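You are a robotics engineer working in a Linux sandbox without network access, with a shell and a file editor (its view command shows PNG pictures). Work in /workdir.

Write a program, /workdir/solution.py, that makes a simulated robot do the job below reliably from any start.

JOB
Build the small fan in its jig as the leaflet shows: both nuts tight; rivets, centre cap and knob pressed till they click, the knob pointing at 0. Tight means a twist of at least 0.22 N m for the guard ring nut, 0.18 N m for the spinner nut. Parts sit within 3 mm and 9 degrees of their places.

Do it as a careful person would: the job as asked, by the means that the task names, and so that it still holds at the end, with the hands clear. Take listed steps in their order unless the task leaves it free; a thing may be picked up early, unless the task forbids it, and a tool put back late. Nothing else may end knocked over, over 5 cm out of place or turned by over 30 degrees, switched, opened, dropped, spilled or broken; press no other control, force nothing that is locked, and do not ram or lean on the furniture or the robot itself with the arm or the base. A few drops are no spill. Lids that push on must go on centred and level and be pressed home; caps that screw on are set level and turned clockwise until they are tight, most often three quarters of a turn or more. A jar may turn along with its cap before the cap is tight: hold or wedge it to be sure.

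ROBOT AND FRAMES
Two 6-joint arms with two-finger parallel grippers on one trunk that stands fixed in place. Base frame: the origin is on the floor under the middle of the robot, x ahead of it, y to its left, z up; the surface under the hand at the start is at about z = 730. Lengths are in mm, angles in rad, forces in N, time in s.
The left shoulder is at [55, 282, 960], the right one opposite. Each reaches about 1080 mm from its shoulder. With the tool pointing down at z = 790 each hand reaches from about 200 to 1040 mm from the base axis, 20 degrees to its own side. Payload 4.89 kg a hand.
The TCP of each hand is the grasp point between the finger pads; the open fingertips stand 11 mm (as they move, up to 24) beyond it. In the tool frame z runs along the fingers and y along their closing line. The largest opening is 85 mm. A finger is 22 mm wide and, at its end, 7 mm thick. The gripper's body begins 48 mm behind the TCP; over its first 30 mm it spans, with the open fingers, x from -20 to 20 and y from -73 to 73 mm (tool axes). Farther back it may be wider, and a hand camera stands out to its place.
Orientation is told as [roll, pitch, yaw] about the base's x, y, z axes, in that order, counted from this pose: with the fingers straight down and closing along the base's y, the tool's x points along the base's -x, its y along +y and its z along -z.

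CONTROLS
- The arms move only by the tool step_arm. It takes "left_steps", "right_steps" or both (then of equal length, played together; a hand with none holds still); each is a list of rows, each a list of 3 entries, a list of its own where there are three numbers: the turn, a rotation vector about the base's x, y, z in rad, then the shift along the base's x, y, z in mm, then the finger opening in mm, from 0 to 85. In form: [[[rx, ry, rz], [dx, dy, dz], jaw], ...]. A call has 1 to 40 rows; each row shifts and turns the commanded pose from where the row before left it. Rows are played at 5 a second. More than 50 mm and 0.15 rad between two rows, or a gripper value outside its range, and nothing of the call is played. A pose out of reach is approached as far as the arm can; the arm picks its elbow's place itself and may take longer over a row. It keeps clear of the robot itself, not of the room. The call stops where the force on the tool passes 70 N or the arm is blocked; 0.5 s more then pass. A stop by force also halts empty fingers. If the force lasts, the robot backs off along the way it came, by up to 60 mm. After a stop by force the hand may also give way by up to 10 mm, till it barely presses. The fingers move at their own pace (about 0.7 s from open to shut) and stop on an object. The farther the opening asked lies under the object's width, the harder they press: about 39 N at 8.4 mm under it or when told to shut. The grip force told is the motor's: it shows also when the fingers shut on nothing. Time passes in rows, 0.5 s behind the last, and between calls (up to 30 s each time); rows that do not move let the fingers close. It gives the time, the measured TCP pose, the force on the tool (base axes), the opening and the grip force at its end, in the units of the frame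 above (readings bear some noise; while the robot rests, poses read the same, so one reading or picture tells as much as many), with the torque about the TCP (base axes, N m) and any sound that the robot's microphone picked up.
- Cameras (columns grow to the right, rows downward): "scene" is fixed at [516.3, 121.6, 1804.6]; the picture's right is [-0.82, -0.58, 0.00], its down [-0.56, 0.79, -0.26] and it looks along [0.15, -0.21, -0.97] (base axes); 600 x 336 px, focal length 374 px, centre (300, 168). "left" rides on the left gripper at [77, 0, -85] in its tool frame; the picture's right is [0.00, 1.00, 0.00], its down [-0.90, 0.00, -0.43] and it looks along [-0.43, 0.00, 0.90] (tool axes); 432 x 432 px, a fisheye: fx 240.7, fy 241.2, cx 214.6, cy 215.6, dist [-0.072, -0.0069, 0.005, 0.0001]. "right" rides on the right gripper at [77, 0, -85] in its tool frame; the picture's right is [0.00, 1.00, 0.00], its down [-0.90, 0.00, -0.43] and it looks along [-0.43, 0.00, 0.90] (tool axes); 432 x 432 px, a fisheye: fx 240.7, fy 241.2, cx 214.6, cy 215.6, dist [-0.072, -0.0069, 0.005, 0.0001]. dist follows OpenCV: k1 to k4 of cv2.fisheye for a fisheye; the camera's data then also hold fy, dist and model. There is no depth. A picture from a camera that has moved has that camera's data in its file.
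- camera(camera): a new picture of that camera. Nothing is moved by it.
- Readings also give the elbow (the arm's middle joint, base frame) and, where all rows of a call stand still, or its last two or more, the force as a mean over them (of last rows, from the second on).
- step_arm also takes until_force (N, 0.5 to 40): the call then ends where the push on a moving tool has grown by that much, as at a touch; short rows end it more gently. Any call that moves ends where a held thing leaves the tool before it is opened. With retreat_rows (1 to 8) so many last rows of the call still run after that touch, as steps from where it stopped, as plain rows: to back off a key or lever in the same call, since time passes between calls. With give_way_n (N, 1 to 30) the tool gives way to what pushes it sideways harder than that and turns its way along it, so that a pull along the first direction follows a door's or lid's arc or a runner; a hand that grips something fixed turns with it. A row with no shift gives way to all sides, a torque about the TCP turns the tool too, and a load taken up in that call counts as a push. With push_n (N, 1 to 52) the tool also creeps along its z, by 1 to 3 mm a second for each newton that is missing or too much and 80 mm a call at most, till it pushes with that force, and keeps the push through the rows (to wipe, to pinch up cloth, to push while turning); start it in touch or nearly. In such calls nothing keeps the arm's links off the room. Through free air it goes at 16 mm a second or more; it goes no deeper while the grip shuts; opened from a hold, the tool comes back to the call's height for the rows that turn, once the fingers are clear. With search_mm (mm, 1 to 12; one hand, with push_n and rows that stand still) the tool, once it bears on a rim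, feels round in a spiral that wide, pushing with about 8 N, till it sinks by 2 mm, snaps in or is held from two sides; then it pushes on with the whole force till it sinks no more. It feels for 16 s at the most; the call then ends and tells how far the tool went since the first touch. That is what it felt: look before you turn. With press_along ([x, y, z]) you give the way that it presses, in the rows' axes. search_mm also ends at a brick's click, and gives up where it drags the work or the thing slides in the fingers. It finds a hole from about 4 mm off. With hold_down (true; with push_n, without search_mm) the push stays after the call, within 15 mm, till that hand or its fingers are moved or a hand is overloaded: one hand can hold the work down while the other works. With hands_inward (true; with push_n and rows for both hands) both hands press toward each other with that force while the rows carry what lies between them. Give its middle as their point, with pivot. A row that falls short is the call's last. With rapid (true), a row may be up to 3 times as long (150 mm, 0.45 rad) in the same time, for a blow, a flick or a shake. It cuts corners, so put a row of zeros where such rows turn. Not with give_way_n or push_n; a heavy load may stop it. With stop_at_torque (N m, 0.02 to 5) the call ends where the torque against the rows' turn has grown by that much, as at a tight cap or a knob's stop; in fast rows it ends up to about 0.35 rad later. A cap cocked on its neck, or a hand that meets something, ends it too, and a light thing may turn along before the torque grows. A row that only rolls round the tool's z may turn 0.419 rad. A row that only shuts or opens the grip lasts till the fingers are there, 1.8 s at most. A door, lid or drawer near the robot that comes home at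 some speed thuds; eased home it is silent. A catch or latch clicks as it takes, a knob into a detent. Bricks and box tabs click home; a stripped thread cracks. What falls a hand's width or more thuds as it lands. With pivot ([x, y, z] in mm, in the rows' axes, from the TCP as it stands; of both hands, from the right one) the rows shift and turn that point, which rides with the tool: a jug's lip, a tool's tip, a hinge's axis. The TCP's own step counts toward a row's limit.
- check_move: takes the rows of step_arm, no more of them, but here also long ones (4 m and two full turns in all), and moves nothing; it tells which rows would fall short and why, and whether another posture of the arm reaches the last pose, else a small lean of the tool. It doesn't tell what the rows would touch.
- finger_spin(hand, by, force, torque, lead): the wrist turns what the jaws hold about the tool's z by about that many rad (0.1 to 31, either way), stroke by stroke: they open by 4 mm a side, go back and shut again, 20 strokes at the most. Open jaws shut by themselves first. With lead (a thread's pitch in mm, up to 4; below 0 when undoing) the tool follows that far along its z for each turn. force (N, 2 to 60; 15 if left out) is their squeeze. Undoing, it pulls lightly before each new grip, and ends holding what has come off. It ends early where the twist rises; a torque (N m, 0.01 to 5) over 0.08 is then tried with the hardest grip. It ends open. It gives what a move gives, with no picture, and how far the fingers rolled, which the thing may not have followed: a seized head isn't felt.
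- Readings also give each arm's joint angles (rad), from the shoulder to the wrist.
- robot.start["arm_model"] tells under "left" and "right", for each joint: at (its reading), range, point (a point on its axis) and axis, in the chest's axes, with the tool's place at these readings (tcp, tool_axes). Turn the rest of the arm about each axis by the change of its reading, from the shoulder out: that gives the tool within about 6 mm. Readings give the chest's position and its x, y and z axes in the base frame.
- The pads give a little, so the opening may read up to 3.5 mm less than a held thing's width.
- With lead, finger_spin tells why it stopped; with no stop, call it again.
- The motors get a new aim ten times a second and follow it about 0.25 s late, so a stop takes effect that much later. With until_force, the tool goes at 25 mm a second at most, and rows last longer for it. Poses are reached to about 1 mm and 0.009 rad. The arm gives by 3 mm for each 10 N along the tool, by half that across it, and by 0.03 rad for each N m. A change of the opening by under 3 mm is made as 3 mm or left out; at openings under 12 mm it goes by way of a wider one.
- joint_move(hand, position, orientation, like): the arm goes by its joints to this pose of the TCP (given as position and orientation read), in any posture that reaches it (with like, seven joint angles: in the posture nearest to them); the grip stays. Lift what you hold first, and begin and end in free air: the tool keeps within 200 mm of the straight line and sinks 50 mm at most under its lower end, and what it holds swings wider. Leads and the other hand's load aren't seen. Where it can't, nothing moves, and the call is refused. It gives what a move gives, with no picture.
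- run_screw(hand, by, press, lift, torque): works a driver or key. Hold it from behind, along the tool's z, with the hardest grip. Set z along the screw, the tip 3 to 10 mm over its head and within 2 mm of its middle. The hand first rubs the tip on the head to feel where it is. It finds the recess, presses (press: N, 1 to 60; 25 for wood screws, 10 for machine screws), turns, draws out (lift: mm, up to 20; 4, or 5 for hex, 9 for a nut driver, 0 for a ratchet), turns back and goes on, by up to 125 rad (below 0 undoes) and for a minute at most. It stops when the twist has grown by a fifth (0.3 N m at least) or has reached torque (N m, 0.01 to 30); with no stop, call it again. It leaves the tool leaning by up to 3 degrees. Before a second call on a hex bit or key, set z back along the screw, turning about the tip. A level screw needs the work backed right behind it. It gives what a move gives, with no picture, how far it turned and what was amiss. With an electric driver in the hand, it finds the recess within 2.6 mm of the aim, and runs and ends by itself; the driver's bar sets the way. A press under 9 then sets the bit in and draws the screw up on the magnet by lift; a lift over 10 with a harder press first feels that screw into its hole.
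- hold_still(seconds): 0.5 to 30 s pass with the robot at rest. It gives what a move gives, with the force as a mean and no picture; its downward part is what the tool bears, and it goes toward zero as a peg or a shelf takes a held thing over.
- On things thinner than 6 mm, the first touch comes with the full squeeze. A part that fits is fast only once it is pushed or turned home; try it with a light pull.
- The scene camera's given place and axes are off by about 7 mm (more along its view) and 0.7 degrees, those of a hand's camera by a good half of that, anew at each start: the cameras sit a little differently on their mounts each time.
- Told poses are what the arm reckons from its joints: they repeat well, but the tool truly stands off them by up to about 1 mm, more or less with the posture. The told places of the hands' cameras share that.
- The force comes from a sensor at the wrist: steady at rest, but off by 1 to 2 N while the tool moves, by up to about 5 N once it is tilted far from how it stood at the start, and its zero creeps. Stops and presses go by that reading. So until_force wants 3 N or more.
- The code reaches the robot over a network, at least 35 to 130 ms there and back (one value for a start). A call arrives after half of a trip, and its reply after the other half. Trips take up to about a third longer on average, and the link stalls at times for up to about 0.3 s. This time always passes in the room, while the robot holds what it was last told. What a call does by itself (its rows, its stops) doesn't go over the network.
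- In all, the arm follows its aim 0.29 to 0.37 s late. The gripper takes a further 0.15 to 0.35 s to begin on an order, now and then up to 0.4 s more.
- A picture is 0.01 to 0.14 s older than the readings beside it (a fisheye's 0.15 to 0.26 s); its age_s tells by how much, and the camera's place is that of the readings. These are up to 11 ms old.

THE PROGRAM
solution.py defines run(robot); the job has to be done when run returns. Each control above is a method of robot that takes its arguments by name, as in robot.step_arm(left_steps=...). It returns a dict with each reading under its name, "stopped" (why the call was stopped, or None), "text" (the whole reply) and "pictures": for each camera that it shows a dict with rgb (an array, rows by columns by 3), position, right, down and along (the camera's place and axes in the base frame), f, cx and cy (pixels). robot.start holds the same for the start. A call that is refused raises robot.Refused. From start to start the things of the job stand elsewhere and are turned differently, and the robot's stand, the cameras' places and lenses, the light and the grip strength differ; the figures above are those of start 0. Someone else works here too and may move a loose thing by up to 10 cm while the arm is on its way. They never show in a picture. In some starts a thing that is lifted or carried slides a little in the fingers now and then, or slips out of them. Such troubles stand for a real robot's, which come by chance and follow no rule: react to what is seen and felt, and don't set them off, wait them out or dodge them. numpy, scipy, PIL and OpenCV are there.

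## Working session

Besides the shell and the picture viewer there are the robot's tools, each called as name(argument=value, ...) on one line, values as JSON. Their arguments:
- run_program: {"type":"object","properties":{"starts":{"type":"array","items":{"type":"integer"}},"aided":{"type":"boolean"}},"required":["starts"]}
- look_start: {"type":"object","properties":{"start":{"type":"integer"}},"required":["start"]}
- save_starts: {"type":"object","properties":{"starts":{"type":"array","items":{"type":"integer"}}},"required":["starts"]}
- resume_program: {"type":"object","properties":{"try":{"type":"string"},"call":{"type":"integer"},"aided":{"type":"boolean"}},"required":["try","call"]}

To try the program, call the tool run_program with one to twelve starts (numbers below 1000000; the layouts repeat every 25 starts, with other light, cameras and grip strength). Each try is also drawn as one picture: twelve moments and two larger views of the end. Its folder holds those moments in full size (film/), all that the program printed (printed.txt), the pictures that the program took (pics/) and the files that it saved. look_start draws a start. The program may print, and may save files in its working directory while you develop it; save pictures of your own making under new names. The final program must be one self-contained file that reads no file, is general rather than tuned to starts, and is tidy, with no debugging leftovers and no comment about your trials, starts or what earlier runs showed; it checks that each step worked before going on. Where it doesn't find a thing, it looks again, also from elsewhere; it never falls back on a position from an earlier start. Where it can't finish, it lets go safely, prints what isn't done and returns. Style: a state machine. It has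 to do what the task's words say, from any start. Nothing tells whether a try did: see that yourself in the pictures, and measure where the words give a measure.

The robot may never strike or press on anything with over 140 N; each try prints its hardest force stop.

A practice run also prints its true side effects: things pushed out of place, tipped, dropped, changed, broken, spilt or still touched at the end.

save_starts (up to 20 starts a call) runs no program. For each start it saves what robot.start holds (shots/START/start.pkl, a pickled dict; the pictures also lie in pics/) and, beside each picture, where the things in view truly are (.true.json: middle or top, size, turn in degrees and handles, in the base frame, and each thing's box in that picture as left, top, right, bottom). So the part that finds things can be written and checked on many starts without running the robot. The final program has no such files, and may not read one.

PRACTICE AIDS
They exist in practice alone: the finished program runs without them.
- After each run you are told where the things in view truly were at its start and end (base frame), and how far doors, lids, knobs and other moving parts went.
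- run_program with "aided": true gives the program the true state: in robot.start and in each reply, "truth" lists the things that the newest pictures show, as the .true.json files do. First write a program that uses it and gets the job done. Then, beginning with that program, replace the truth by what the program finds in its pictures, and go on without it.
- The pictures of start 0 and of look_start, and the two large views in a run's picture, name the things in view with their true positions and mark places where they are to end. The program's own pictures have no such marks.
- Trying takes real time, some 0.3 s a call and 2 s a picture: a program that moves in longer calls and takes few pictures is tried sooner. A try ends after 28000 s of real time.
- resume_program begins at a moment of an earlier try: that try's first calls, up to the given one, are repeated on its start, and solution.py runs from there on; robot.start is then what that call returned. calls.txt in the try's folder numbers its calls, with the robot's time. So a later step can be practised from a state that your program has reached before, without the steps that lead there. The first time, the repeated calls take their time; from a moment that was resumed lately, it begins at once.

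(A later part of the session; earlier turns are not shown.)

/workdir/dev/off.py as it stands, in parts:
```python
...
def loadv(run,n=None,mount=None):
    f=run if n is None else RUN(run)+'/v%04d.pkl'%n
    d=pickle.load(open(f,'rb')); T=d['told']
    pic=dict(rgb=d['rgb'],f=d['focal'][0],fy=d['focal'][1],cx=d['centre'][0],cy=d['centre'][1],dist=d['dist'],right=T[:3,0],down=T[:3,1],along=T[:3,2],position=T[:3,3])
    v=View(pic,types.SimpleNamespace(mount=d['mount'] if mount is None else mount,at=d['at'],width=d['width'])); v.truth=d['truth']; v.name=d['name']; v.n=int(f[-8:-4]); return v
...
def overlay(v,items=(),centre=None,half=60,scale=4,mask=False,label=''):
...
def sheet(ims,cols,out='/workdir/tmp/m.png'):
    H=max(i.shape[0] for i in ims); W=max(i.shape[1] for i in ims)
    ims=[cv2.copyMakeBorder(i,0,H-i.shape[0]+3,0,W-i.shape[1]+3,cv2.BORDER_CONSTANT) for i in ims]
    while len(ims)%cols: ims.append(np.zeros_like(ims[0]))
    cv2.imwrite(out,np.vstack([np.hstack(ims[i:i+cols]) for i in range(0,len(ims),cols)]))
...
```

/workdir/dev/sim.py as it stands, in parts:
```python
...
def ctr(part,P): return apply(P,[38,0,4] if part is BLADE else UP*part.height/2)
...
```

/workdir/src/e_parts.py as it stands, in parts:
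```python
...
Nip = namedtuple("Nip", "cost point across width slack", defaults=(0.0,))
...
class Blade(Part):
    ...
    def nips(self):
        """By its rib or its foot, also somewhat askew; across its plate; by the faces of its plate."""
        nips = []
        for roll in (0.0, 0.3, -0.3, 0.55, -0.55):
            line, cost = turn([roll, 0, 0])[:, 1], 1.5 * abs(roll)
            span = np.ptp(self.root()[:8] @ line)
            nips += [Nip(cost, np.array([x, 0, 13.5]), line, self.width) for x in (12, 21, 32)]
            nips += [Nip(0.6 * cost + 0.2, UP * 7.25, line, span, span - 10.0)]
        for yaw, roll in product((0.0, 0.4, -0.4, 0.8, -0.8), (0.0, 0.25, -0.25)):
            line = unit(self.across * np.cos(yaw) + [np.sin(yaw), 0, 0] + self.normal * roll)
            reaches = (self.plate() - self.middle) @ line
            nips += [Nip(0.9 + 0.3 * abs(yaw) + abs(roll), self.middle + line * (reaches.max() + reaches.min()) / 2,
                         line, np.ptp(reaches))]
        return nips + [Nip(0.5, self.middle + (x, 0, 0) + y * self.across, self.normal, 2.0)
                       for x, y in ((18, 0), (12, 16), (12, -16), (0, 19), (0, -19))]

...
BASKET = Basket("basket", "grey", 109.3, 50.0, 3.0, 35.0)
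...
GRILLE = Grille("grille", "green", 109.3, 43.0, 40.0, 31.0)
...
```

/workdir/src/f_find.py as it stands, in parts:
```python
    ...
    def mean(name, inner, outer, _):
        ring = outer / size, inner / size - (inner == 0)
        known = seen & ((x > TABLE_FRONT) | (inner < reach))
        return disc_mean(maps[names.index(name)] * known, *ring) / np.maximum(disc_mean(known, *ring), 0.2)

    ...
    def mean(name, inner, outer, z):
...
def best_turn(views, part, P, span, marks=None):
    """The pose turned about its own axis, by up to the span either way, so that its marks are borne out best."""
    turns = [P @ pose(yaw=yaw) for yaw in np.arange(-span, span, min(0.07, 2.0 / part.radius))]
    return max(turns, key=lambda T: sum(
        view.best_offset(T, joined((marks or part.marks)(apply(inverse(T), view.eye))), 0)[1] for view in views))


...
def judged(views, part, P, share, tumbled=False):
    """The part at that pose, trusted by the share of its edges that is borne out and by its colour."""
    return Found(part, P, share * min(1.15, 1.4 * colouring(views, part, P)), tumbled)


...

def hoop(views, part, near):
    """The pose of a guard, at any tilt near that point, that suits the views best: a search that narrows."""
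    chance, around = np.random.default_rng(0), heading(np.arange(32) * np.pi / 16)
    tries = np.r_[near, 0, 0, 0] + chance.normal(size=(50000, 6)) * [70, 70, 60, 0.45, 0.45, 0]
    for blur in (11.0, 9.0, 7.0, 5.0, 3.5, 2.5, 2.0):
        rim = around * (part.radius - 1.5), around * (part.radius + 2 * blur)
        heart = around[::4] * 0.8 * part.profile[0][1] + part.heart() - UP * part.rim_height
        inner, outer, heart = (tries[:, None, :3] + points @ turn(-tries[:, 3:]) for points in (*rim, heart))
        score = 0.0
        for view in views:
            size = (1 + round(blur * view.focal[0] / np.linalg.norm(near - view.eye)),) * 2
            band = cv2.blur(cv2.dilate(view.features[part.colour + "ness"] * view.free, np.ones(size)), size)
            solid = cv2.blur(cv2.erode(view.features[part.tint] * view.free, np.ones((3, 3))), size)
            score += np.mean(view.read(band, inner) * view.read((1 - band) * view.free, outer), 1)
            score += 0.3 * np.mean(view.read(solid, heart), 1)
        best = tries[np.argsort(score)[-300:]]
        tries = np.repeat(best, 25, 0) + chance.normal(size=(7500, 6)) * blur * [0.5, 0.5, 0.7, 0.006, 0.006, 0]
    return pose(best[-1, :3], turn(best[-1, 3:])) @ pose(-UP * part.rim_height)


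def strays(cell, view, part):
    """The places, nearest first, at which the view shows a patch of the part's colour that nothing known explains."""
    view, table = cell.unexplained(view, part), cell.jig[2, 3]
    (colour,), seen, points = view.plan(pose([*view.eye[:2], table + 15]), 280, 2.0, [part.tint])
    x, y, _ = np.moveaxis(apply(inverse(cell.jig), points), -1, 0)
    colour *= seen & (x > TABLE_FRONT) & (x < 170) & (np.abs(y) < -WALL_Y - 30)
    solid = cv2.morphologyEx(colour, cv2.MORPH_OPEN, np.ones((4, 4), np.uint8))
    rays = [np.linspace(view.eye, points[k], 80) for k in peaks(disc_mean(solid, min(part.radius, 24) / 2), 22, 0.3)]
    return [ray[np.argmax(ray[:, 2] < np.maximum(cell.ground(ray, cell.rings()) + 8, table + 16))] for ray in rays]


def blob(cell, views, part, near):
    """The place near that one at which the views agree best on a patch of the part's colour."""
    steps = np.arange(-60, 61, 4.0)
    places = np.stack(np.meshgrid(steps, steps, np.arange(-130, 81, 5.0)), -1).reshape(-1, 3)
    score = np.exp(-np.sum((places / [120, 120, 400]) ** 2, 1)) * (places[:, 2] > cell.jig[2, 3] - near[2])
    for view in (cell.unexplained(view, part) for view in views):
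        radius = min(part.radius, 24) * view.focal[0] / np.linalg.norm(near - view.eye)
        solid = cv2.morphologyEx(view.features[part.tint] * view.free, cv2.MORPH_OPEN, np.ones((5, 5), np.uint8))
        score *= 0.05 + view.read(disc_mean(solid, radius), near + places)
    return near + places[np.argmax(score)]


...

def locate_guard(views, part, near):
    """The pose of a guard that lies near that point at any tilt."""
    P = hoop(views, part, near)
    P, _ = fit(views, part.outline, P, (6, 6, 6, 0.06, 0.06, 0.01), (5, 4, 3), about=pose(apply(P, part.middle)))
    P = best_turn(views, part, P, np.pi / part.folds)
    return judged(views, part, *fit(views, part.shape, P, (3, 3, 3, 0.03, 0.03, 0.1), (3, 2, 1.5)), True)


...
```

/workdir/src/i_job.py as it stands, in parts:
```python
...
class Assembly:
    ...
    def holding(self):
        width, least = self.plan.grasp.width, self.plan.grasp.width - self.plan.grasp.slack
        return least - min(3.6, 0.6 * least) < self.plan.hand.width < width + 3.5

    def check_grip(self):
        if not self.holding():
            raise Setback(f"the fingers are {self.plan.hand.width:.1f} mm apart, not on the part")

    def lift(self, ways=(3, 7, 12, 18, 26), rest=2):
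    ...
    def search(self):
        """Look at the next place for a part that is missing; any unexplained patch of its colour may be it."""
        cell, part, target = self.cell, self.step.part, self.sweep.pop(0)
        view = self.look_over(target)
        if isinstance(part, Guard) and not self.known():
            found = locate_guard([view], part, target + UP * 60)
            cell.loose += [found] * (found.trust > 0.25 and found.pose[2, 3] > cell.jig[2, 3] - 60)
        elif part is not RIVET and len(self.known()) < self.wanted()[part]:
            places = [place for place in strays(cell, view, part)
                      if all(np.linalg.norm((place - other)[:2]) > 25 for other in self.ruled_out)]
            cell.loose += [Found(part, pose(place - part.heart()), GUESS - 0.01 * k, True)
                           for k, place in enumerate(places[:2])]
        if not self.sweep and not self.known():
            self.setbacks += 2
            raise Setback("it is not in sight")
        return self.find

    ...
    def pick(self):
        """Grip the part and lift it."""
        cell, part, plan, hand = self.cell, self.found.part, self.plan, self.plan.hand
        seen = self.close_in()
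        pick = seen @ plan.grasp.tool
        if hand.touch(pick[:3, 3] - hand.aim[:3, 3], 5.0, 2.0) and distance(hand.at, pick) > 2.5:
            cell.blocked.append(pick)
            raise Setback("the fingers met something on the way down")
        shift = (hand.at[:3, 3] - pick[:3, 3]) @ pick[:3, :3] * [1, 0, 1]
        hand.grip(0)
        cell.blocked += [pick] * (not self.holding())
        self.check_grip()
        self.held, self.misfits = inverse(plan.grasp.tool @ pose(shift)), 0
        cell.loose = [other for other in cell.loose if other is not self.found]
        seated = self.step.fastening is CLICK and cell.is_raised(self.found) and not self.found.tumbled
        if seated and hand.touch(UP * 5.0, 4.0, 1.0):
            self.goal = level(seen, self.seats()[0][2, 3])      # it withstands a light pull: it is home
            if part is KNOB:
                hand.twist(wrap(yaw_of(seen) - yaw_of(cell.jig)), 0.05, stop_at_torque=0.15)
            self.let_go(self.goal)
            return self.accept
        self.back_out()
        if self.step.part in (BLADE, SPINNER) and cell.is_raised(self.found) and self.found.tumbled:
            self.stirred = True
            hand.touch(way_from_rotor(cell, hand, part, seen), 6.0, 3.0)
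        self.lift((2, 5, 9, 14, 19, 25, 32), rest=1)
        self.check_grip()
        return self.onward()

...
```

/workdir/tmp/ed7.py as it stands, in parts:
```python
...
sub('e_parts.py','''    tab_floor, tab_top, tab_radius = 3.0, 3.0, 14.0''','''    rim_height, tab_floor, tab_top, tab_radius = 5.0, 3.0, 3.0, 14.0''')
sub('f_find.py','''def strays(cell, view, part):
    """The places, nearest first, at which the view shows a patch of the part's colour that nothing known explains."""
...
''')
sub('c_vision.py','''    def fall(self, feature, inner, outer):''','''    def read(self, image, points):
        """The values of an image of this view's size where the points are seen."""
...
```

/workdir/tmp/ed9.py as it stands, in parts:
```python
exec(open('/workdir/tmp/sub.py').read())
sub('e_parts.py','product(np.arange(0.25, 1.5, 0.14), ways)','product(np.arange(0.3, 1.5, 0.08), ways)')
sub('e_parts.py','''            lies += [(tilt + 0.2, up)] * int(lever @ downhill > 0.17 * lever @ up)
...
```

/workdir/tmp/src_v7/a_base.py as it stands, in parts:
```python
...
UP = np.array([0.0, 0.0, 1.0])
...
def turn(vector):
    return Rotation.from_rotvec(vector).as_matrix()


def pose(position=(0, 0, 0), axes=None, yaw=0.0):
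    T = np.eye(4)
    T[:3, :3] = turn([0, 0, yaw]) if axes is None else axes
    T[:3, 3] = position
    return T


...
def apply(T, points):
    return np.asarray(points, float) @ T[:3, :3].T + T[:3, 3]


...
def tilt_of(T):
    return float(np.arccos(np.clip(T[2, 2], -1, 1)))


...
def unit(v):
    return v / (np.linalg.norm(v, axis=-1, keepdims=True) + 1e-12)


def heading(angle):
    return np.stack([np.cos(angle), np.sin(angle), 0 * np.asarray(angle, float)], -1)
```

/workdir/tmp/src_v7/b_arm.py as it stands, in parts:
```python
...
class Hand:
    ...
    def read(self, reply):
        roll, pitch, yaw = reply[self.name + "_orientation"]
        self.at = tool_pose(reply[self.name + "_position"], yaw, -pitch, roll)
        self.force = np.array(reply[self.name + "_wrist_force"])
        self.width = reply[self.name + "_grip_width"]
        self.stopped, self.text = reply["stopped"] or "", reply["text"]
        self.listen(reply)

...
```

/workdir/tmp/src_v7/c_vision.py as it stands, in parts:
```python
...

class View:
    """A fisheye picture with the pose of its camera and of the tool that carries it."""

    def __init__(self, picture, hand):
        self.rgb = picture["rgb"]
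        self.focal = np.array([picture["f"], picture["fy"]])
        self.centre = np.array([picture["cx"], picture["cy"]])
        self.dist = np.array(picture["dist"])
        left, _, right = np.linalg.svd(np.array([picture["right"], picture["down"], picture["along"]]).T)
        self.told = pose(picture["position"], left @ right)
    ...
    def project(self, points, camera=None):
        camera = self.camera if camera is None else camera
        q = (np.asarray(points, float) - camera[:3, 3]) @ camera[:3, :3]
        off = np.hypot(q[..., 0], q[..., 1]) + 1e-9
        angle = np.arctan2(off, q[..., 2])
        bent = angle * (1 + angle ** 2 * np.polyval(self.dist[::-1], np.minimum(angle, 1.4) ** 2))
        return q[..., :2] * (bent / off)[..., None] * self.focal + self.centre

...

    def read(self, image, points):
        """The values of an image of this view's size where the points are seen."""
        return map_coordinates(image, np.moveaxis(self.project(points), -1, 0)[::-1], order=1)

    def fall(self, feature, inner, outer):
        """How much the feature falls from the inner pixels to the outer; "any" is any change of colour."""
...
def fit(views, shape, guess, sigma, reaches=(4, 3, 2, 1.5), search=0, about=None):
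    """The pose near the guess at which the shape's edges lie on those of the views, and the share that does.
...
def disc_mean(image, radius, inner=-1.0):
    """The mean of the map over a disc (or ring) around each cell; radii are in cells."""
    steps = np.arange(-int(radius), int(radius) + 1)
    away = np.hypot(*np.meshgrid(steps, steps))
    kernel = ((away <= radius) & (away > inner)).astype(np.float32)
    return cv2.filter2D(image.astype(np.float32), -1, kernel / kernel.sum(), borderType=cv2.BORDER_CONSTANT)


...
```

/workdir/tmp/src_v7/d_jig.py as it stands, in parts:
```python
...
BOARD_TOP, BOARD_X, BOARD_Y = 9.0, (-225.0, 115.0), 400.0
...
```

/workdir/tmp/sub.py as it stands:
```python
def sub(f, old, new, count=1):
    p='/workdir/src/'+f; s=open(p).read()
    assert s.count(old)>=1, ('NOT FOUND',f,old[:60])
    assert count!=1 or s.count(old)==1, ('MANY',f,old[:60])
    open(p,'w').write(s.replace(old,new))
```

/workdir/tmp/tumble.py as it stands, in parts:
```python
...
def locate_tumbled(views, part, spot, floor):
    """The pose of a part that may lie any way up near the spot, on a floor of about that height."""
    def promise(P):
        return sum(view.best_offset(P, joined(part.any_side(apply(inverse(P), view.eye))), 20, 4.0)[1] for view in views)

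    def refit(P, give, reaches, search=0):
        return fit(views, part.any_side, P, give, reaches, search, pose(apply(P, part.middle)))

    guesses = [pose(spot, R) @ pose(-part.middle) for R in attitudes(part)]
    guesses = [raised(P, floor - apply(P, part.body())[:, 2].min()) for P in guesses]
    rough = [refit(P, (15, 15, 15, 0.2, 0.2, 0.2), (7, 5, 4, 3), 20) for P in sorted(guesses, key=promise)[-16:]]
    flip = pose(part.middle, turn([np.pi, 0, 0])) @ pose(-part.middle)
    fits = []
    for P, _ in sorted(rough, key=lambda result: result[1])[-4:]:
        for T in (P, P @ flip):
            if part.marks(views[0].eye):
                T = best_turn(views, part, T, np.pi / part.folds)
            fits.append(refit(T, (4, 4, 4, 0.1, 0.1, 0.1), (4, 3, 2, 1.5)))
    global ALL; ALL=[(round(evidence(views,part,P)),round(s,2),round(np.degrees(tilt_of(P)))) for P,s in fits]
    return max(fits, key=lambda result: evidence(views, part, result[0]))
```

```bash
cd /workdir && cat dev/main.py dev/harness.py dev/off.py; ls runs | tail -30; cat dev/lg.sh; sed -n 278,290p src/i_job.py
```

```text
NAMES={BASKET:'white guard basket',RING_NUT:'guard ring nut',HUB:'rotor hub',BLADE:'rotor blade',SPINNER:'spinner nut',GRILLE:'green-rimmed grille',RIVET:'push rivet',CAP:'centre cap',KNOB:'dial knob'}
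PARTS={p.name:p for p in NAMES}
_pid=_P.persistent_id
_P.persistent_id=lambda s,o: 'part:'+o.name if isinstance(o,Part) else _pid(s,o)
def restore(robot, run, n):
    import glob
    d=glob.glob('/workdir/runs/'+run)[0]; spy=Spy(robot,n)
    class U(pickle.Unpickler):
        def persistent_load(s,k): return spy if k=='spy' else PARTS[k[5:]] if k.startswith('part:') else globals()[k]
    a,_=U(open(d+'/ck%04d.pkl'%n,'rb')).load(); return a
def vs_truth(a,part,P):
    L=[t for t in (a.robot.truth or []) if t['name']==NAMES[part]]; c=apply(P,[38,0,4] if part is BLADE else UP*part.height/2)
    s='%s@%s t%.0f'%(part.name,apply(inverse(a.cell.jig),c).round(1).tolist(),np.degrees(tilt_of(P)))
    if not L: return s
    t=min(L,key=lambda t:np.linalg.norm(t['centre']-c))
    y=np.degrees(wrap(yaw_of(P)-np.radians(t['yaw']+90*(part is not BLADE)),2*np.pi/part.folds)) if part.folds else 0
    return s+' err%s truetilt %s dyaw %.0f'%((c-t['centre']).round(1).tolist(),t['tilt'],y)
def inj(a,P): return apply(inverse(a.cell.jig),P[:3,3]).round().tolist()
def _wrap(name):
    f=getattr(Assembly,name)
    def g(self,*A,**K):
        note('STATE',name,'n',self.robot.n,'t%.0f'%self.robot.last['time'])
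        if name in('find','examine','choose_grasp','carry','recover') and (name!='examine' or 1): checkpoint(self,name)
        try: r=f(self,*A,**K)
        except (Setback,self.robot.Refused) as e: note('SETBACK',name,self.robot.n,e); raise
        if name=='examine': note('EXAM',r.__name__,'%.2f'%self.found.trust,'T'*self.found.tumbled,'n',self.robot.n,vs_truth(self,self.found.part,self.found.pose))
        if name=='survey': note('LOOSE',[(x.part.name,round(float(x.trust),2),apply(inverse(self.cell.jig),centre_of(x))[:2].round().tolist()) for x in self.cell.loose])
        if name=='choose_grasp':
            p=self.plan; d=lambda T:'%.0f/%.0f'%(np.degrees(np.arccos(min(1,-T[2,2]))),np.degrees(p.hand.reach.solve(T).roll))
            note('PLAN',p.hand.name,'cost %.2f w %.0f open %.0f'%(p.cost,p.grasp.width,p.opening),'pick',d(p.pick),'put',d(p.goal@p.grasp.tool),self.errand,'tilt %.0f'%np.degrees(tilt_of(p.goal)),inj(self,p.goal))
        if name=='carry': note('HELD',vs_truth(self,self.found.part,self.plan.hand.at@self.held),'vs plan',np.r_[difference(inverse(self.plan.grasp.tool),self.held)].round(2).tolist())
        return r
    g.__name__=name; setattr(Assembly,name,g)
for _n in 'survey find search examine choose_grasp pick hand_over choose_hole carry insert screw unscrew inspect press_home lay_down put_back recover finish'.split(): _wrap(_n)
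_accept=Assembly.accept
def _acc(self):
    F=[(t['centre'],t['yaw']) for t in self.robot.truth or [] if t['name']=='small fan body']
    note('DONE',len(self.cell.built),'t%.0f'%self.robot.last['time'],vs_truth(self,self.step.part,self.goal),'fan',apply(inverse(self.cell.jig),self.motor[:3,3])[:2].round(1),'%.1f'%np.degrees(yaw_of(([self.cell.jig]+[x.pose for x in self.cell.built if x.part is BASKET])[-1])-yaw_of(self.cell.jig)),F); return _accept(self)
Assembly.accept=_acc
_fit=fit
def fit(views,shape,guess,sigma,reaches=(4,3,2,1.5),search=0,about=None):
    P,sh=_fit(views,shape,guess,sigma,reaches,search,about); fr=sys._getframe(1); who=fr.f_code.co_name
    while who in('<genexpr>','fit_turning','fit_near'): fr=fr.f_back; who=fr.f_code.co_name
    if who not in('locate','spot_jig','refit'):
        note('FIT',who,[v.n for v in views],'share %.2f'%sh,np.r_[difference(guess,P)].round(2).tolist())
        nm=getattr(getattr(shape,'__self__',None),'name','dial'); pickle.dump((nm,guess,P,[v.n for v in views]),open('fit%04d_%s_%s.pkl'%(views[0].n,who,nm[:3]),'wb'))
    return P,sh
def run(robot):
    if RESUME: a=restore(robot,*RESUME[:2]); a.run(getattr(a,RESUME[2]))
    else: Assembly(Spy(robot)).run()
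RESUME=None

# ================= development harness (not part of the final program)
import pickle, os, sys, time as _time
np.set_printoptions(suppress=True, linewidth=200, precision=2)
LOG = open('log.txt', 'w', buffering=1)
def note(*a): print(*a, file=LOG)
class Spy:
    def __init__(s, robot, n=0): s.r = robot; s.n = n; s.start = robot.start; s.Refused = robot.Refused; s.truth = robot.start.get('truth'); s.last = robot.start; s.start.setdefault('arm_model', pickle.load(open('/workdir/shots/0/start.pkl','rb'))['arm_model'])
    def __getattr__(s, name):
        def call(**kw):
            r = getattr(s.r, name)(**kw); s.n += 1
            if 'truth' in r: s.truth = r['truth']
            if name == 'camera': note('#%d camera %s' % (s.n, kw['camera'])); return r
            if name == 'check_move': note('#%d check_move' % s.n, r['text'][:200]); return r
            s.last = r
            h = kw.get('hand') or ('left' if 'left_steps' in kw else 'right' if 'right_steps' in kw else getattr(s, 'h', 'right')); s.h = h
            o = {k: (np.round(v, 2).tolist() if not isinstance(v, (str, bool)) else v) for k, v in kw.items() if not k.endswith('_steps') and k != 'hand'}
            rows = kw.get(h + '_steps'); d = '' if rows is None else '%dr d%s j%.0f' % (len(rows), np.round(np.sum([q[1] for q in rows], 0), 1).tolist(), rows[-1][2])
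            extra = [l for l in r['text'].split('\n') if not l.startswith(('left_', 'right_', 'time', 'chest', 'left joints', 'right joints'))]
            f = lambda v: ','.join('%g' % x for x in v)
            note('#%d t%.0f %s %s %s %s-> %s o %s F %s T %s w %g/%.0f %s' % (s.n, r['time'], h[0].upper(), '' if name == 'step_arm' else name, d, o or '', f(r[h + '_position']), f(r[h + '_orientation']), f(r[h + '_wrist_force']), f(r[h + '_torque']), r[h + '_grip_width'], r[h + '_finger_force'], ' | '.join(extra)))
            return r
        return call
    def __getstate__(s): return {}
    def __setstate__(s, d): pass
_picture = Hand.picture
def _spy_picture(self):
    v = _picture(self); v.n = self.robot.n
    pickle.dump(dict(name=self.name, rgb=v.rgb, told=v.told, mount=self.mount, at=self.at, width=self.width, focal=v.focal, centre=v.centre, dist=v.dist, truth=self.robot.truth), open('v%04d.pkl' % v.n, 'wb'))
    return v
Hand.picture = _spy_picture
def truth_of(robot, name): return [t for t in robot.truth if t['name'] == name]
class _P(pickle.Pickler):
    def persistent_id(s, o):
        if isinstance(o, Spy): return 'spy'
        if (isinstance(o, type) or callable(o) and hasattr(o, '__code__')) and getattr(o, '__qualname__', '') in globals() and globals()[o.__qualname__] is o and o.__module__ == Spy.__module__: return o.__qualname__
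def checkpoint(c, label='', extra=None):
    n = c.robot.n
    with open('ck%04d.pkl' % n, 'wb') as f: _P(f).dump((c, extra))
    pass
def restore(robot, run, n):
    import glob
    d = glob.glob('/workdir/runs/%03d_*' % run)[0]; spy = Spy(robot, n)
    class U(pickle.Unpickler):
        def persistent_load(s, k): return spy if k == 'spy' else globals()[k]
    c, extra = U(open(d + '/ck%04d.pkl' % n, 'rb')).load()
    return spy, c, extra
def true_pose(robot, name, k=0):
    t = truth_of(robot, name)[k]; note('TRUTH', name, t['centre'], t['yaw'], t['tilt'])
    return pose(np.array(t['centre'], float) - UP * t['size'][2] / 2, yaw=np.radians(t['yaw'] + 90))
def dev_pick(c, h, P, z, width, yaw=0.0, lean=0.0, jaw=0, extra=16):
    """grip part at P (bottom frame) with the fingertips at height z over its bottom"""
    G = tool_pose([0, 0, z], yaw, lean) @ pose([0, 0, -fingertip(width)])
    W = pose(P[:3, 3]) @ G
    h.grip(width + extra); c.travel(h, raised(W, 35)); h.picture()
    h.move(W, stride=6, until_force=8); h.grip(jaw); h.picture(); h.move(raised(h.aim, 40), stride=10, rest=2); h.picture()
    return inverse(P) @ W
def spin(h, **kw):
    h.read(h.robot.finger_spin(hand=h.name, **kw)); h.aim = h.at; h.jaw = h.width
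_play = Hand.play
def _spy_play(self, *a, **k):
    r = _play(self, *a, **k); d, w = difference(self.aim, self.at)
    if np.abs(d).max() > 0.9 or np.abs(w).max() > 0.01: note('   off aim', d.round(1), w.round(3).tolist())
    return r
Hand.play = _spy_play
"""offline helpers: loads the program's sources"""
import glob,pickle,types,json,sys
for f in sorted(glob.glob('/workdir/src/*.py')): exec(compile(open(f).read(),f,'exec'))
np.set_printoptions(suppress=True,linewidth=200,precision=2)
def RUN(n): return glob.glob('/workdir/runs/%03d_*'%n)[0] if isinstance(n,int) else n
def loadv(run,n=None,mount=None):
    f=run if n is None else RUN(run)+'/v%04d.pkl'%n
    d=pickle.load(open(f,'rb')); T=d['told']
    pic=dict(rgb=d['rgb'],f=d['focal'][0],fy=d['focal'][1],cx=d['centre'][0],cy=d['centre'][1],dist=d['dist'],right=T[:3,0],down=T[:3,1],along=T[:3,2],position=T[:3,3])
    v=View(pic,types.SimpleNamespace(mount=d['mount'] if mount is None else mount,at=d['at'],width=d['width'])); v.truth=d['truth']; v.name=d['name']; v.n=int(f[-8:-4]); return v
def allv(run): return [loadv(f) for f in sorted(glob.glob(RUN(run)+'/v*.pkl'))]
def startv(s,h):
    d=pickle.load(open(f'/workdir/shots/{s}/start.pkl','rb')); r,p,y=d[h+'_orientation']
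    return View(d['pictures'][h],types.SimpleNamespace(mount=np.zeros(6),at=tool_pose(d[h+'_position'],y,-p,r),width=85))
def overlay(v,items=(),centre=None,half=60,scale=4,mask=False,label=''):
    im=v.rgb[...,::-1].copy()
    if mask: im[v.free==0]=im[v.free==0]//2+np.array([90,0,90],np.uint8)
    im=cv2.resize(im,None,fx=scale,fy=scale,interpolation=cv2.INTER_CUBIC)
    for shape,T in items:
        for e in shape(apply(inverse(T),v.eye)):
            for p in v.project(apply(T,e.points)): cv2.circle(im,tuple(np.round(((p+.5)*scale-.5)*4).astype(int)),4,(0,0,255),-1,cv2.LINE_AA,2)
    if centre is not None:
        c=v.project(centre) if len(centre)==3 else np.array(centre); c=np.clip(c,half,431-half).astype(int)
        im=im[int((c[1]-half)*scale):int((c[1]+half)*scale),int((c[0]-half)*scale):int((c[0]+half)*scale)].copy()
    cv2.putText(im,'%s %s'%(getattr(v,'n',''),label),(4,14),0,0.5,(0,255,255),1,cv2.LINE_AA)
    return im
def grid(v,T,ax,hw,hh,res,step=5):
    u,w={'z':([0,-1,0],[-1,0,0]),'x':([0,-1,0],[0,0,-1]),'y':([1,0,0],[0,0,-1])}[ax]
    A,B=np.meshgrid(np.arange(-hw,hw+1e-6,res),np.arange(-hh,hh+1e-6,res))
    uv=v.project(apply(T,A[...,None]*np.array(u)+B[...,None]*np.array(w))).astype(np.float32)
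    im=cv2.remap(v.rgb,uv[...,0],uv[...,1],cv2.INTER_CUBIC)[...,::-1].copy(); ov=im.copy()
    for a in np.arange(-(hw//step)*step,hw+1,step): x=int(round((a+hw)/res)); cv2.line(ov,(x,0),(x,im.shape[0]),(255,255,0),1)
    for b in np.arange(-(hh//step)*step,hh+1,step): y=int(round((b+hh)/res)); cv2.line(ov,(0,y),(im.shape[1],y),(255,255,0),1)
    im=cv2.addWeighted(im,0.75,ov,0.25,0)
    for a in np.arange(-(hw//step)*step,hw+1,step): cv2.putText(im,'%g'%(a*sum(u)+0),(int((a+hw)/res)+2,12),0,0.4,(0,255,255),1)
    for b in np.arange(-(hh//step)*step,hh+1,step): cv2.putText(im,'%g'%(b*sum(w)+0),(2,int((b+hh)/res)-2),0,0.4,(0,255,255),1)
    return im
def sheet(ims,cols,out='/workdir/tmp/m.png'):
    H=max(i.shape[0] for i in ims); W=max(i.shape[1] for i in ims)
    ims=[cv2.copyMakeBorder(i,0,H-i.shape[0]+3,0,W-i.shape[1]+3,cv2.BORDER_CONSTANT) for i in ims]
    while len(ims)%cols: ims.append(np.zeros_like(ims[0]))
    cv2.imwrite(out,np.vstack([np.hstack(ims[i:i+cols]) for i in range(0,len(ims),cols)]))
def truth(s):
    out=[]
    for c in ['scene','left','right']:
        for t in json.load(open(f'/workdir/shots/{s}/pics/000_{c}.true.json'))['things']:
            if not any(o['name']==t['name'] and o['centre']==t['centre'] for o in out): out.append(t)
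    return out
def views_of(r):
    out={}
    for l in open(f'/workdir/runs/{r}/log.txt'):
        if l.startswith('VIEW'): _,n,lab=l.strip().split(' ',2); out.setdefault(lab,[]).append(loadv('/workdir/runs/'+r,int(n)))
    return out
def jig_of(r): return pickle.load(open(f'/workdir/runs/{r}/jig.pkl','rb'))
026_start210
026_start212
026_start213
027_start210
028_start210
029_start306
029_start307
029_start309
029_start310
029_start312
029_start313
029_start316
029_start317
029_start319
029_start320
029_start322
029_start324
030_start401
030_start402
030_start404
030_start408
030_start411
030_start414
030_start415
030_start418
031_start1001
031_start1002
032_start414
033_start324
034_start313
#!/bin/bash
# lg.sh rundir [from call] [to call] [width]
grep -v "^left_\|^right_\|^chest\| camera \(left\|right\)\|^time" /workdir/runs/$1/log.txt | sed 's/the commanded pose now lies.*//; s/the force on the tool changed by as much as was asked/TOUCH/; s/stopped in row/row/; s/ (\(right\|left\) hand)//' | awk -v n=${2:-0} -v m=${3:-99999} 'BEGIN{p=(n==0)} /^#/{k=substr($1,2)+0; if(k>=n)p=1; if(k>m)p=0} p' | cut -c1-${4:-330}
        if plan.way is None:
            cell.travel(hand, backed(plan.pick, APPROACH), rest=3)
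        else:
            self.way_out = shifted(plan.pick, plan.way)
            cell.travel(hand, self.way_out)
            if hand.touch(on_way(plan, plan.pick, APPROACH)[:3, 3] - hand.aim[:3, 3], 6.0, 4.0):
                cell.blocked.append(plan.pick)
                raise Setback("the hand met something on its way in under the basket")
            hand.play([], rest=3)
        views, middle = [hand.picture()], pose(apply(P, part.middle))
        give = (3, 3, 1, 0.05, 0.05, 0.05) if self.found.tumbled else (3, 3, 0.2, 0.005, 0.005, 0.03)
        seen, share = best_fit(*(fit(views, self.edges(), P, give, (3, 2, 1.5), search, middle) for search in (0, 6)))
        if share < 0.3:
```

```bash
cd /workdir && cp -r src tmp/src_v8 && python3 - <<'E'
exec(open('/workdir/tmp/sub.py').read())
sub('i_job.py','''            cell.loose += [found] * (found.trust > 0.25 and found.pose[2, 3] > cell.jig[2, 3] - 60)
''','''            if found.trust > 0.25 and found.pose[2, 3] > cell.jig[2, 3] - 60:
                cell.loose.append(found)
''')
sub('i_job.py','''        cell.blocked += [pick] * (not self.holding())
''','''        if not self.holding():
            cell.blocked.append(pick)
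''')
sub('e_parts.py','Nip(0.9 + 0.3 * abs(yaw)','Nip(3.0 + 0.3 * abs(yaw)')
E
./dev/lg.sh 034_start313 | head -50; ls runs/034_start313; cat dev/sim.py | head -60; python3 tmp/show.py 034_start313 200 $(ls runs/034_start313/v*.pkl | sed 's/.*v0*//; s/.pkl//' | head -8)
```

```text
STATE recover n 296 t740
#297 t742 R  4r d[0.0, 0.0, 0.0] j0 -> 822,-51.3,943.2 o -0.005,0.002,0.063 F -0.9,-0.3,1.5 T 0.06,-0.08,-0.02 w 0/32 
#298 t743 R  1r d[0.0, 0.0, 0.0] j0 -> 822,-51.3,943.1 o -0.005,0.002,0.063 F -0.3,-0.4,1.5 T 0.07,-0.01,-0.03 w 0/32 
#299 t745 R  7r d[0.0, 0.0, 26.0] j0 -> 821.7,-51.3,968.9 o -0.005,0.002,0.063 F -0.4,0.2,0.2 T -0.04,-0.03,-0.03 w 0/32 
STATE find n 299 t745
STATE examine n 299 t745
#300 t748 R  9r d[-36.8, 71.8, 56.0] j0 -> 785.2,20.8,1025.1 o 0.002,0.002,-0.002 F 0.3,0.4,0.8 T -0.06,0.08,-0.04 w 0/32 
#301 t750 R  1r d[0.0, 0.0, 0.0] j85 -> 785.2,20.8,1025.1 o 0.002,0.002,-0.002 F 0.4,0.3,0.5 T -0.04,0.08,-0.03 w 85.1/0 
#303 t752 R  9r d[28.0, -144.1, -11.7] j85 -> 813.7,-123.6,1013.2 o -0.001,0.15,-0.002 F -0.3,1.1,0.5 T -0.15,-0.02,0.02 w 85.1/0 
FIT locate_guard [302, 304] share 0.21 [0.04, 0.66, -9.74, -0.1, 0.02, 0.0]
FIT locate_guard [302, 304] share 0.20 [-0.14, 0.71, -1.37, 0.0, 0.01, 0.0]
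#305 t758 R  8r d[-81.2, 59.3, -0.6] j85 -> 732.2,-64.1,1012.2 o 0.002,0.3,0 F 0.3,0.6,-0.4 T -0.06,0.07,0.04 w 85.1/0 
#307 t761 R  9r d[-35.3, 144.0, -2.7] j85 -> 696.9,80.2,1010.1 o 0.002,0.15,-0.002 F 0,0.2,-0.1 T -0.02,0.02,0 w 85.1/0 
FIT locate_guard [306, 308] share 0.20 [3.26, -2.34, 3.93, -0.02, -0.1, -0.02]
FIT locate_guard [306, 308] share 0.23 [0.91, 0.52, 0.48, -0.02, -0.0, -0.01]
EXAM find 0.50 T n 308 grille@[3.3, -44.8, 141.5] t0 err[-1.3, 70.5, 26.2] truetilt 62 dyaw -0
STATE find n 308 t761
STATE search n 308 t761
#309 t766 R  11r d[79.1, -131.4, 4.2] j85 -> 775.7,-51.3,1014 o 0.002,0.15,-0.002 F 0.5,1.3,0.4 T -0.19,0.09,0.01 w 85.1/0 
FIT locate_guard [310] share 0.25 [1.77, -1.46, -9.85, -0.0, -0.03, 0.0]
FIT locate_guard [310] share 0.23 [-0.42, 0.16, -0.46, -0.01, 0.0, 0.01]
calls.txt
ck0296.pkl
ck0299.pkl
ck0308.pkl
film
film.png
fit0302_locate_guard_gri.pkl
fit0306_locate_guard_gri.pkl
fit0310_locate_guard_gri.pkl
log.txt
pics
printed.txt
solution.py
v0302.pkl
v0304.pkl
v0306.pkl
v0308.pkl
v0310.pkl
exec(open('/workdir/dev/off.py').read())
import time
NAMES={'white guard basket':BASKET,'guard ring nut':RING_NUT,'rotor hub':HUB,'rotor blade':BLADE,'spinner nut':SPINNER,'green-rimmed grille':GRILLE,'push rivet':RIVET,'centre cap':CAP,'dial knob':KNOB}
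SH={BASKET:'B',RING_NUT:'N',HUB:'H',BLADE:'b',SPINNER:'S',GRILLE:'G',RIVET:'r',CAP:'C',KNOB:'K'}
def ctr(part,P): return apply(P,[38,0,4] if part is BLADE else UP*part.height/2)
def fake(s,jig=None):
    r=types.SimpleNamespace(start=pickle.load(open(f'/workdir/shots/{s%25}/start.pkl','rb')),Refused=KeyError)
    a=Assembly(r); b=[t for t in truth(s%25) if t['name']=='small fan body'][0]
    a.cell.jig=pose([b['centre'][0]+83,b['centre'][1],730]) if jig is None else jig; a.cell.unseen=0; return a
PARTS={p.name:p for p in SH}; TN={v:k for k,v in NAMES.items()}
def ck(run,n):
    class U(pickle.Unpickler):
        def persistent_load(s,k): return types.SimpleNamespace(Refused=KeyError) if k=='spy' else PARTS[k[5:]] if k.startswith('part:') else globals()[k]
    return U(open('/workdir/runs/%s/ck%04d.pkl'%(run,n),'rb')).load()[0]
def inj(a,P): return apply(inverse(a.cell.jig),P[:3,3] if np.ndim(P)==2 else P).round(1)
```

View /workdir/tmp/m.png

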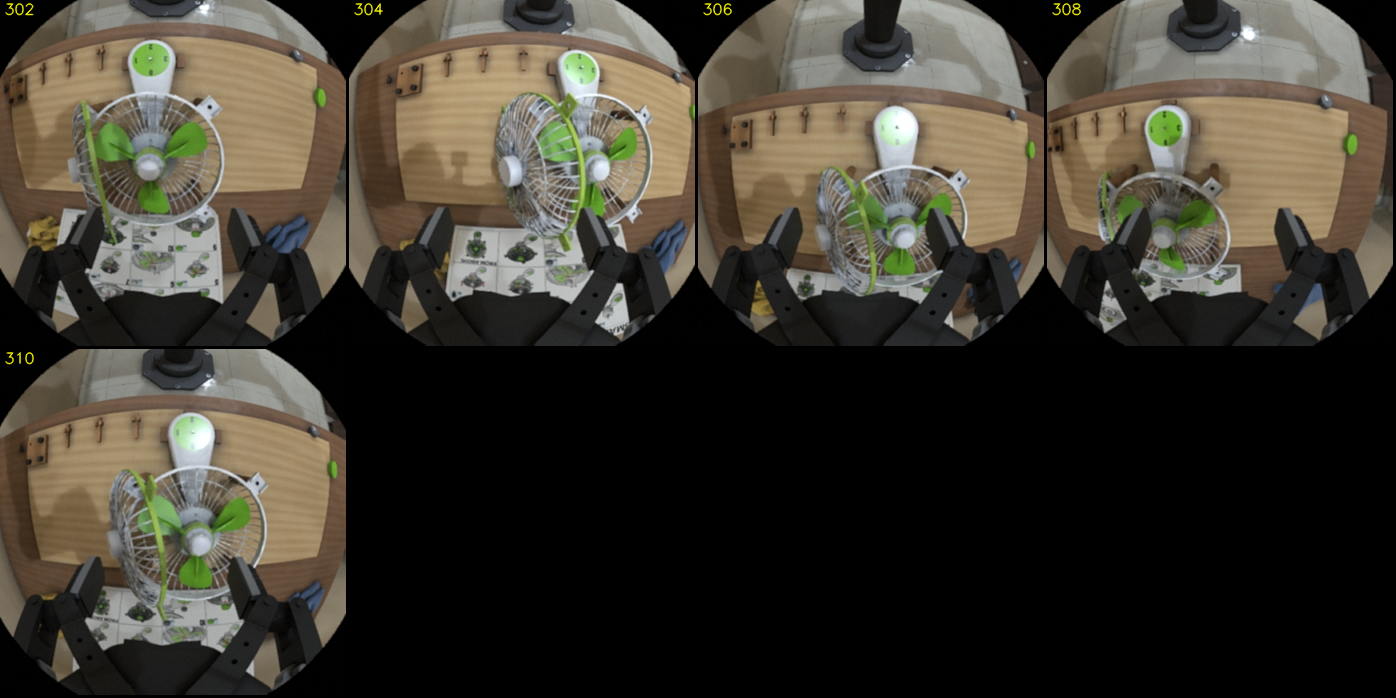

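```bash
cd /workdir && python3 - <<'E'
s=open('/workdir/src/f_find.py').read()
a=s.index('def hoop('); b=s.index('def strays(')
new='''def hoop(views, part, near, floor):
    """The pose of a guard, at any tilt near that point, that suits the views best: a search that narrows."""
    chance, around = np.random.default_rng(0), heading(np.arange(32) * np.pi / 16)
    tilts = 1.5 * chance.random(60000) ** 1.3
    tries = np.c_[near + chance.normal(size=(len(tilts), 3)) * [70, 70, 60],
                  heading(chance.uniform(0, 2 * np.pi, len(tilts))) * tilts[:, None]]
    tries[:, 2] = np.maximum(tries[:, 2] * (tilts < 0.9), floor + part.radius * np.sin(tilts))
    heart = around[::4] * 0.8 * part.profile[0][1] + part.heart() - UP * part.rim_height
    for blur in (11.0, 9.0, 7.0, 5.0, 3.5, 2.5, 2.0):
        rims, hearts = (tries[:, None, :3] + points @ turn(-tries[:, 3:])
                        for points in (around * (part.radius - 1.5), heart))
        score = 0.0
        for view in views:
            scale = view.focal[0] / np.linalg.norm(near - view.eye)
            size = (1 + round(blur * scale),) * 2
            band = cv2.blur(cv2.dilate(view.features[part.colour + "ness"] * view.free, np.ones(size)), size)
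            solid = cv2.blur(cv2.erode(view.features[part.tint] * view.free, np.ones((3, 3))), size)
            inner = view.project(rims)
            across = unit(np.roll(inner, 1, 1) - np.roll(inner, -1, 1))[..., ::-1] * [1, -1]
            across *= np.sign(np.sum(across * (inner - inner.mean(1, keepdims=True)), (1, 2), keepdims=True))
            outer = inner + across * (2 * blur + 3) * scale
            score += np.mean(read(band, inner) * read((1 - band) * view.free, outer), 1)
            score += 0.3 * np.mean(read(solid, view.project(hearts)), 1)
        best = tries[np.argsort(score)[-300:]]
        tries = np.repeat(best, 25, 0) + chance.normal(size=(7500, 6)) * blur * [0.5, 0.5, 0.7, 0.006, 0.006, 0]
    return pose(best[-1, :3], turn(best[-1, 3:])) @ pose(-UP * part.rim_height)


'''
open('/workdir/src/f_find.py','w').write(s[:a]+new+s[b:])
exec(open('/workdir/tmp/sub.py').read())
sub('c_vision.py','''    def read(self, image, points):
        """The values of an image of this view's size where the points are seen."""
        return map_coordinates(image, np.moveaxis(self.project(points), -1, 0)[::-1], order=1)

''','')
sub('c_vision.py','''class View:
''','''def read(image, pixels):
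    """The image's values at the pixels; zero outside it."""
    return map_coordinates(image, np.moveaxis(pixels, -1, 0)[::-1], order=1)


class View:
''')
sub('f_find.py','view.read(disc_mean(solid, radius), near + places)','read(disc_mean(solid, radius), view.project(near + places))')
sub('f_find.py','''def locate_guard(views, part, near):''','''def locate_guard(cell, views, part, near):''')
sub('f_find.py','P = hoop(views, part, near)','P = hoop(views, part, near, cell.jig[2, 3] + BOARD_TOP)')
sub('i_job.py','locate_guard([view]','locate_guard(cell, [view]')
sub('i_job.py','locate_guard(views','locate_guard(cell, views',2)
E
grep -n "\.read(" src/[c-i]*.py
cat > tmp/t5.py <<'E'
exec(open('/workdir/dev/sim.py').read())
R='/workdir/runs/'; cell=types.SimpleNamespace(jig=pose([0,0,730]))
cases=[('034_start313',GRILLE,[302,304]),('034_start313',GRILLE,[306,308]),('034_start313',GRILLE,[310]),('034_start313',GRILLE,[304,306]),('029_start324',GRILLE,[288]),('029_start324',GRILLE,[290,292]),('029_start324',GRILLE,[299,301]),('029_start324',GRILLE,[310]),('029_start324',GRILLE,[313]),
 ('025_start134',BASKET,[77,79]),('025_start134',BASKET,[81,83,85]),('025_start134',BASKET,[73])]
for r,part,n0 in (('025_start135',BASKET,49),('026_start210',BASKET,49),('029_start310',BASKET,51),('029_start322',GRILLE,318)):
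    ns=[int(f[-8:-4]) for f in sorted(glob.glob(R+r+'/v*.pkl')) if int(f[-8:-4])>n0+1][:3]; cases+=[(r,part,ns[:1]),(r,part,ns[1:3])]
ims=[]
for r,part,ns in cases:
    V=[loadv(R+r,n) for n in ns]; t=[t for t in V[-1].truth if t['name']==TN[part]]
    if not t: print(r,ns,'no truth'); continue
    t=t[0]; c=np.array(t['centre'],float); rng=np.random.default_rng(ns[0]); near=c+rng.normal(0,45,3)*[1,1,0]; near[2]=730+80
    t0=time.time(); F=locate_guard(cell,V,part,near); dt=time.time()-t0
    Q,sh=F.pose,F.trust
    print(r,ns,part.name,'%.1fs'%dt,t['tilt'],'fit',(ctr(part,Q)-c).round(),'%.0f %.2f'%(np.degrees(tilt_of(Q)),sh))
    ims.append(overlay(V[-1],[(part.shape,Q)],None,0,0.8))
sheet(ims[:8],4)
E
python3 tmp/t5.py
```

```text
034_start313 [302, 304] grille 1.9s 62 fit [-0.  0. -0.] 61 0.40
034_start313 [306, 308] grille 1.7s 62 fit [  1. 101. -21.] 49 0.23
034_start313 [310] grille 0.9s 62 fit [-30.  90. -19.] 89 0.42
034_start313 [304, 306] grille 1.7s 62 fit [-29.  87. -24.] 89 0.28
029_start324 [288] grille 0.9s 0 fit [-67.  19. -45.] 54 0.41
029_start324 [290, 292] grille 1.8s 0 fit [0. 0. 0.] 0 0.64
029_start324 [299, 301] grille 1.8s 0 fit [ 1. -0. -0.] 1 0.58
029_start324 [310] grille 0.8s 0 fit [-95.  21. -76.] 76 0.35
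029_start324 [313] grille 0.8s 0 fit [-96.  43. -83.] 48 0.25
025_start134 [77, 79] basket 1.7s 26 fit [ 0. -1. -0.] 25 0.61
025_start134 [81, 83, 85] basket 2.5s 26 fit [-126. -150.    3.] 42 0.10
025_start134 [73] basket 0.9s 29 fit [-0.  1.  0.] 30 0.58
025_start135 [55] basket 1.1s 31 fit [-11.   6. -27.] 27 0.34
025_start135 [57, 59] basket 1.7s 0 fit [-6.  5. -2.] 18 0.25
026_start210 [55] basket 0.9s 0 fit [ -5. -13.  -5.] 34 0.51
026_start210 [57, 59] basket 1.7s 0 fit [-0. -0. -0.] 0 0.86
029_start310 [57] basket 0.9s 0 fit [-7. -8. -3.] 26 0.53
029_start310 [59, 61] basket 1.9s 0 fit [0. 0. 0.] 0 0.78
029_start322 [324] grille 0.9s 0 fit [-1.  1.  2.] 1 1.00
029_start322 [326, 328] grille 1.8s 0 fit [-1.  2.  1.] 0 1.00
```

```bash
cd /workdir && python3 - <<'E'
exec(open('/workdir/tmp/sub.py').read())
sub('f_find.py','''def hoop(views, part, near, floor):
    """The pose of a guard, at any tilt near that point, that suits the views best: a search that narrows."""''','''def hoop(views, part, near, floor, tilt):
    """The pose of a guard, near that point and that tilt, that suits the views best: a search that narrows."""''')
sub('f_find.py','''    tilts = 1.5 * chance.random(60000) ** 1.3
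''','''    tilts = np.abs(chance.normal(tilt, 0.18, 40000))
''')
sub('f_find.py','''    P = hoop(views, part, near, cell.jig[2, 3] + BOARD_TOP)
    P, _ = fit(views, part.outline, P, (6, 6, 6, 0.06, 0.06, 0.01), (5, 4, 3), about=pose(apply(P, part.middle)))
    P = best_turn(views, part, P, np.pi / part.folds)
    return judged(views, part, *fit(views, part.shape, P, (3, 3, 3, 0.03, 0.03, 0.1), (3, 2, 1.5)), True)
''','''    fits = []
    for tilt in (0.0, 0.5, 1.05):
        P = hoop(views, part, near, cell.jig[2, 3] + BOARD_TOP, tilt)
        P, _ = fit(views, part.outline, P, (6, 6, 6, 0.06, 0.06, 0.01), (5, 4, 3), about=pose(apply(P, part.middle)))
        P = best_turn(views, part, P, np.pi / part.folds)
        fits.append(judged(views, part, *fit(views, part.shape, P, (3, 3, 3, 0.03, 0.03, 0.1), (3, 2, 1.5)), True))
    print(['%.2f %.0f'%(f.trust,np.degrees(tilt_of(f.pose))) for f in fits])
    return max(fits, key=lambda found: found.trust)
''')
E
python3 tmp/t5.py
```

```text
['0.15 28', '0.39 61', '0.39 61']
034_start313 [302, 304] grille 4.3s 62 fit [-0.  0. -0.] 61 0.39
['0.22 49', '0.22 49', '0.24 48']
034_start313 [306, 308] grille 4.2s 62 fit [  4. 104. -23.] 48 0.24
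['0.27 25', '0.44 60', '0.31 80']
034_start313 [310] grille 2.3s 62 fit [158. 133. -16.] 60 0.44
['0.14 31', '0.22 52', '0.30 89']
034_start313 [304, 306] grille 4.4s 62 fit [-29.  87. -24.] 89 0.30
['0.63 2', '0.40 53', '0.44 51']
029_start324 [288] grille 2.3s 0 fit [ 1.  1. -2.] 2 0.63
['0.63 0', '0.64 0', '0.21 64']
029_start324 [290, 292] grille 4.1s 0 fit [0. 0. 0.] 0 0.64
['0.57 1', '0.57 1', '0.26 50']
029_start324 [299, 301] grille 4.4s 0 fit [ 1. -0. -0.] 1 0.57
['0.32 47', '0.29 45', '0.35 73']
029_start324 [310] grille 2.2s 0 fit [-96.  32. -76.] 73 0.35
['0.32 45', '0.29 46', '0.20 92']
029_start324 [313] grille 2.2s 0 fit [ -87.   17. -134.] 45 0.32
['0.61 25', '0.61 25', '0.61 25']
025_start134 [77, 79] basket 4.4s 26 fit [ 0. -1. -0.] 25 0.61
['0.14 25', '0.10 35', '0.05 63']
025_start134 [81, 83, 85] basket 6.4s 26 fit [-113. -214.  -39.] 25 0.14
['0.57 30', '0.57 30', '0.33 55']
025_start134 [73] basket 2.2s 29 fit [-0.  1.  0.] 30 0.57
['0.30 26', '0.34 27', '0.20 72']
025_start135 [55] basket 2.2s 31 fit [-11.   6. -27.] 27 0.34
['0.20 32', '0.27 25', '0.27 21']
025_start135 [57, 59] basket 4.4s 0 fit [-10.   8.  -2.] 25 0.27
['0.52 34', '0.51 34', '0.19 46']
026_start210 [55] basket 2.3s 0 fit [ -5. -13.  -5.] 34 0.52
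['0.86 0', '0.86 0', '0.86 0']
026_start210 [57, 59] basket 4.3s 0 fit [-0. -0. -0.] 0 0.86
['0.53 26', '0.53 26', '0.53 26']
029_start310 [57] basket 2.3s 0 fit [-7. -8. -3.] 26 0.53
['0.78 0', '0.78 0', '0.78 0']
029_start310 [59, 61] basket 4.3s 0 fit [0. 0. 0.] 0 0.78
['1.00 1', '1.00 1', '0.46 40']
029_start322 [324] grille 2.3s 0 fit [-1.  1.  2.] 1 1.00
['1.00 0', '1.00 0', '1.00 0']
029_start322 [326, 328] grille 4.3s 0 fit [-1.  2.  1.] 0 1.00
```

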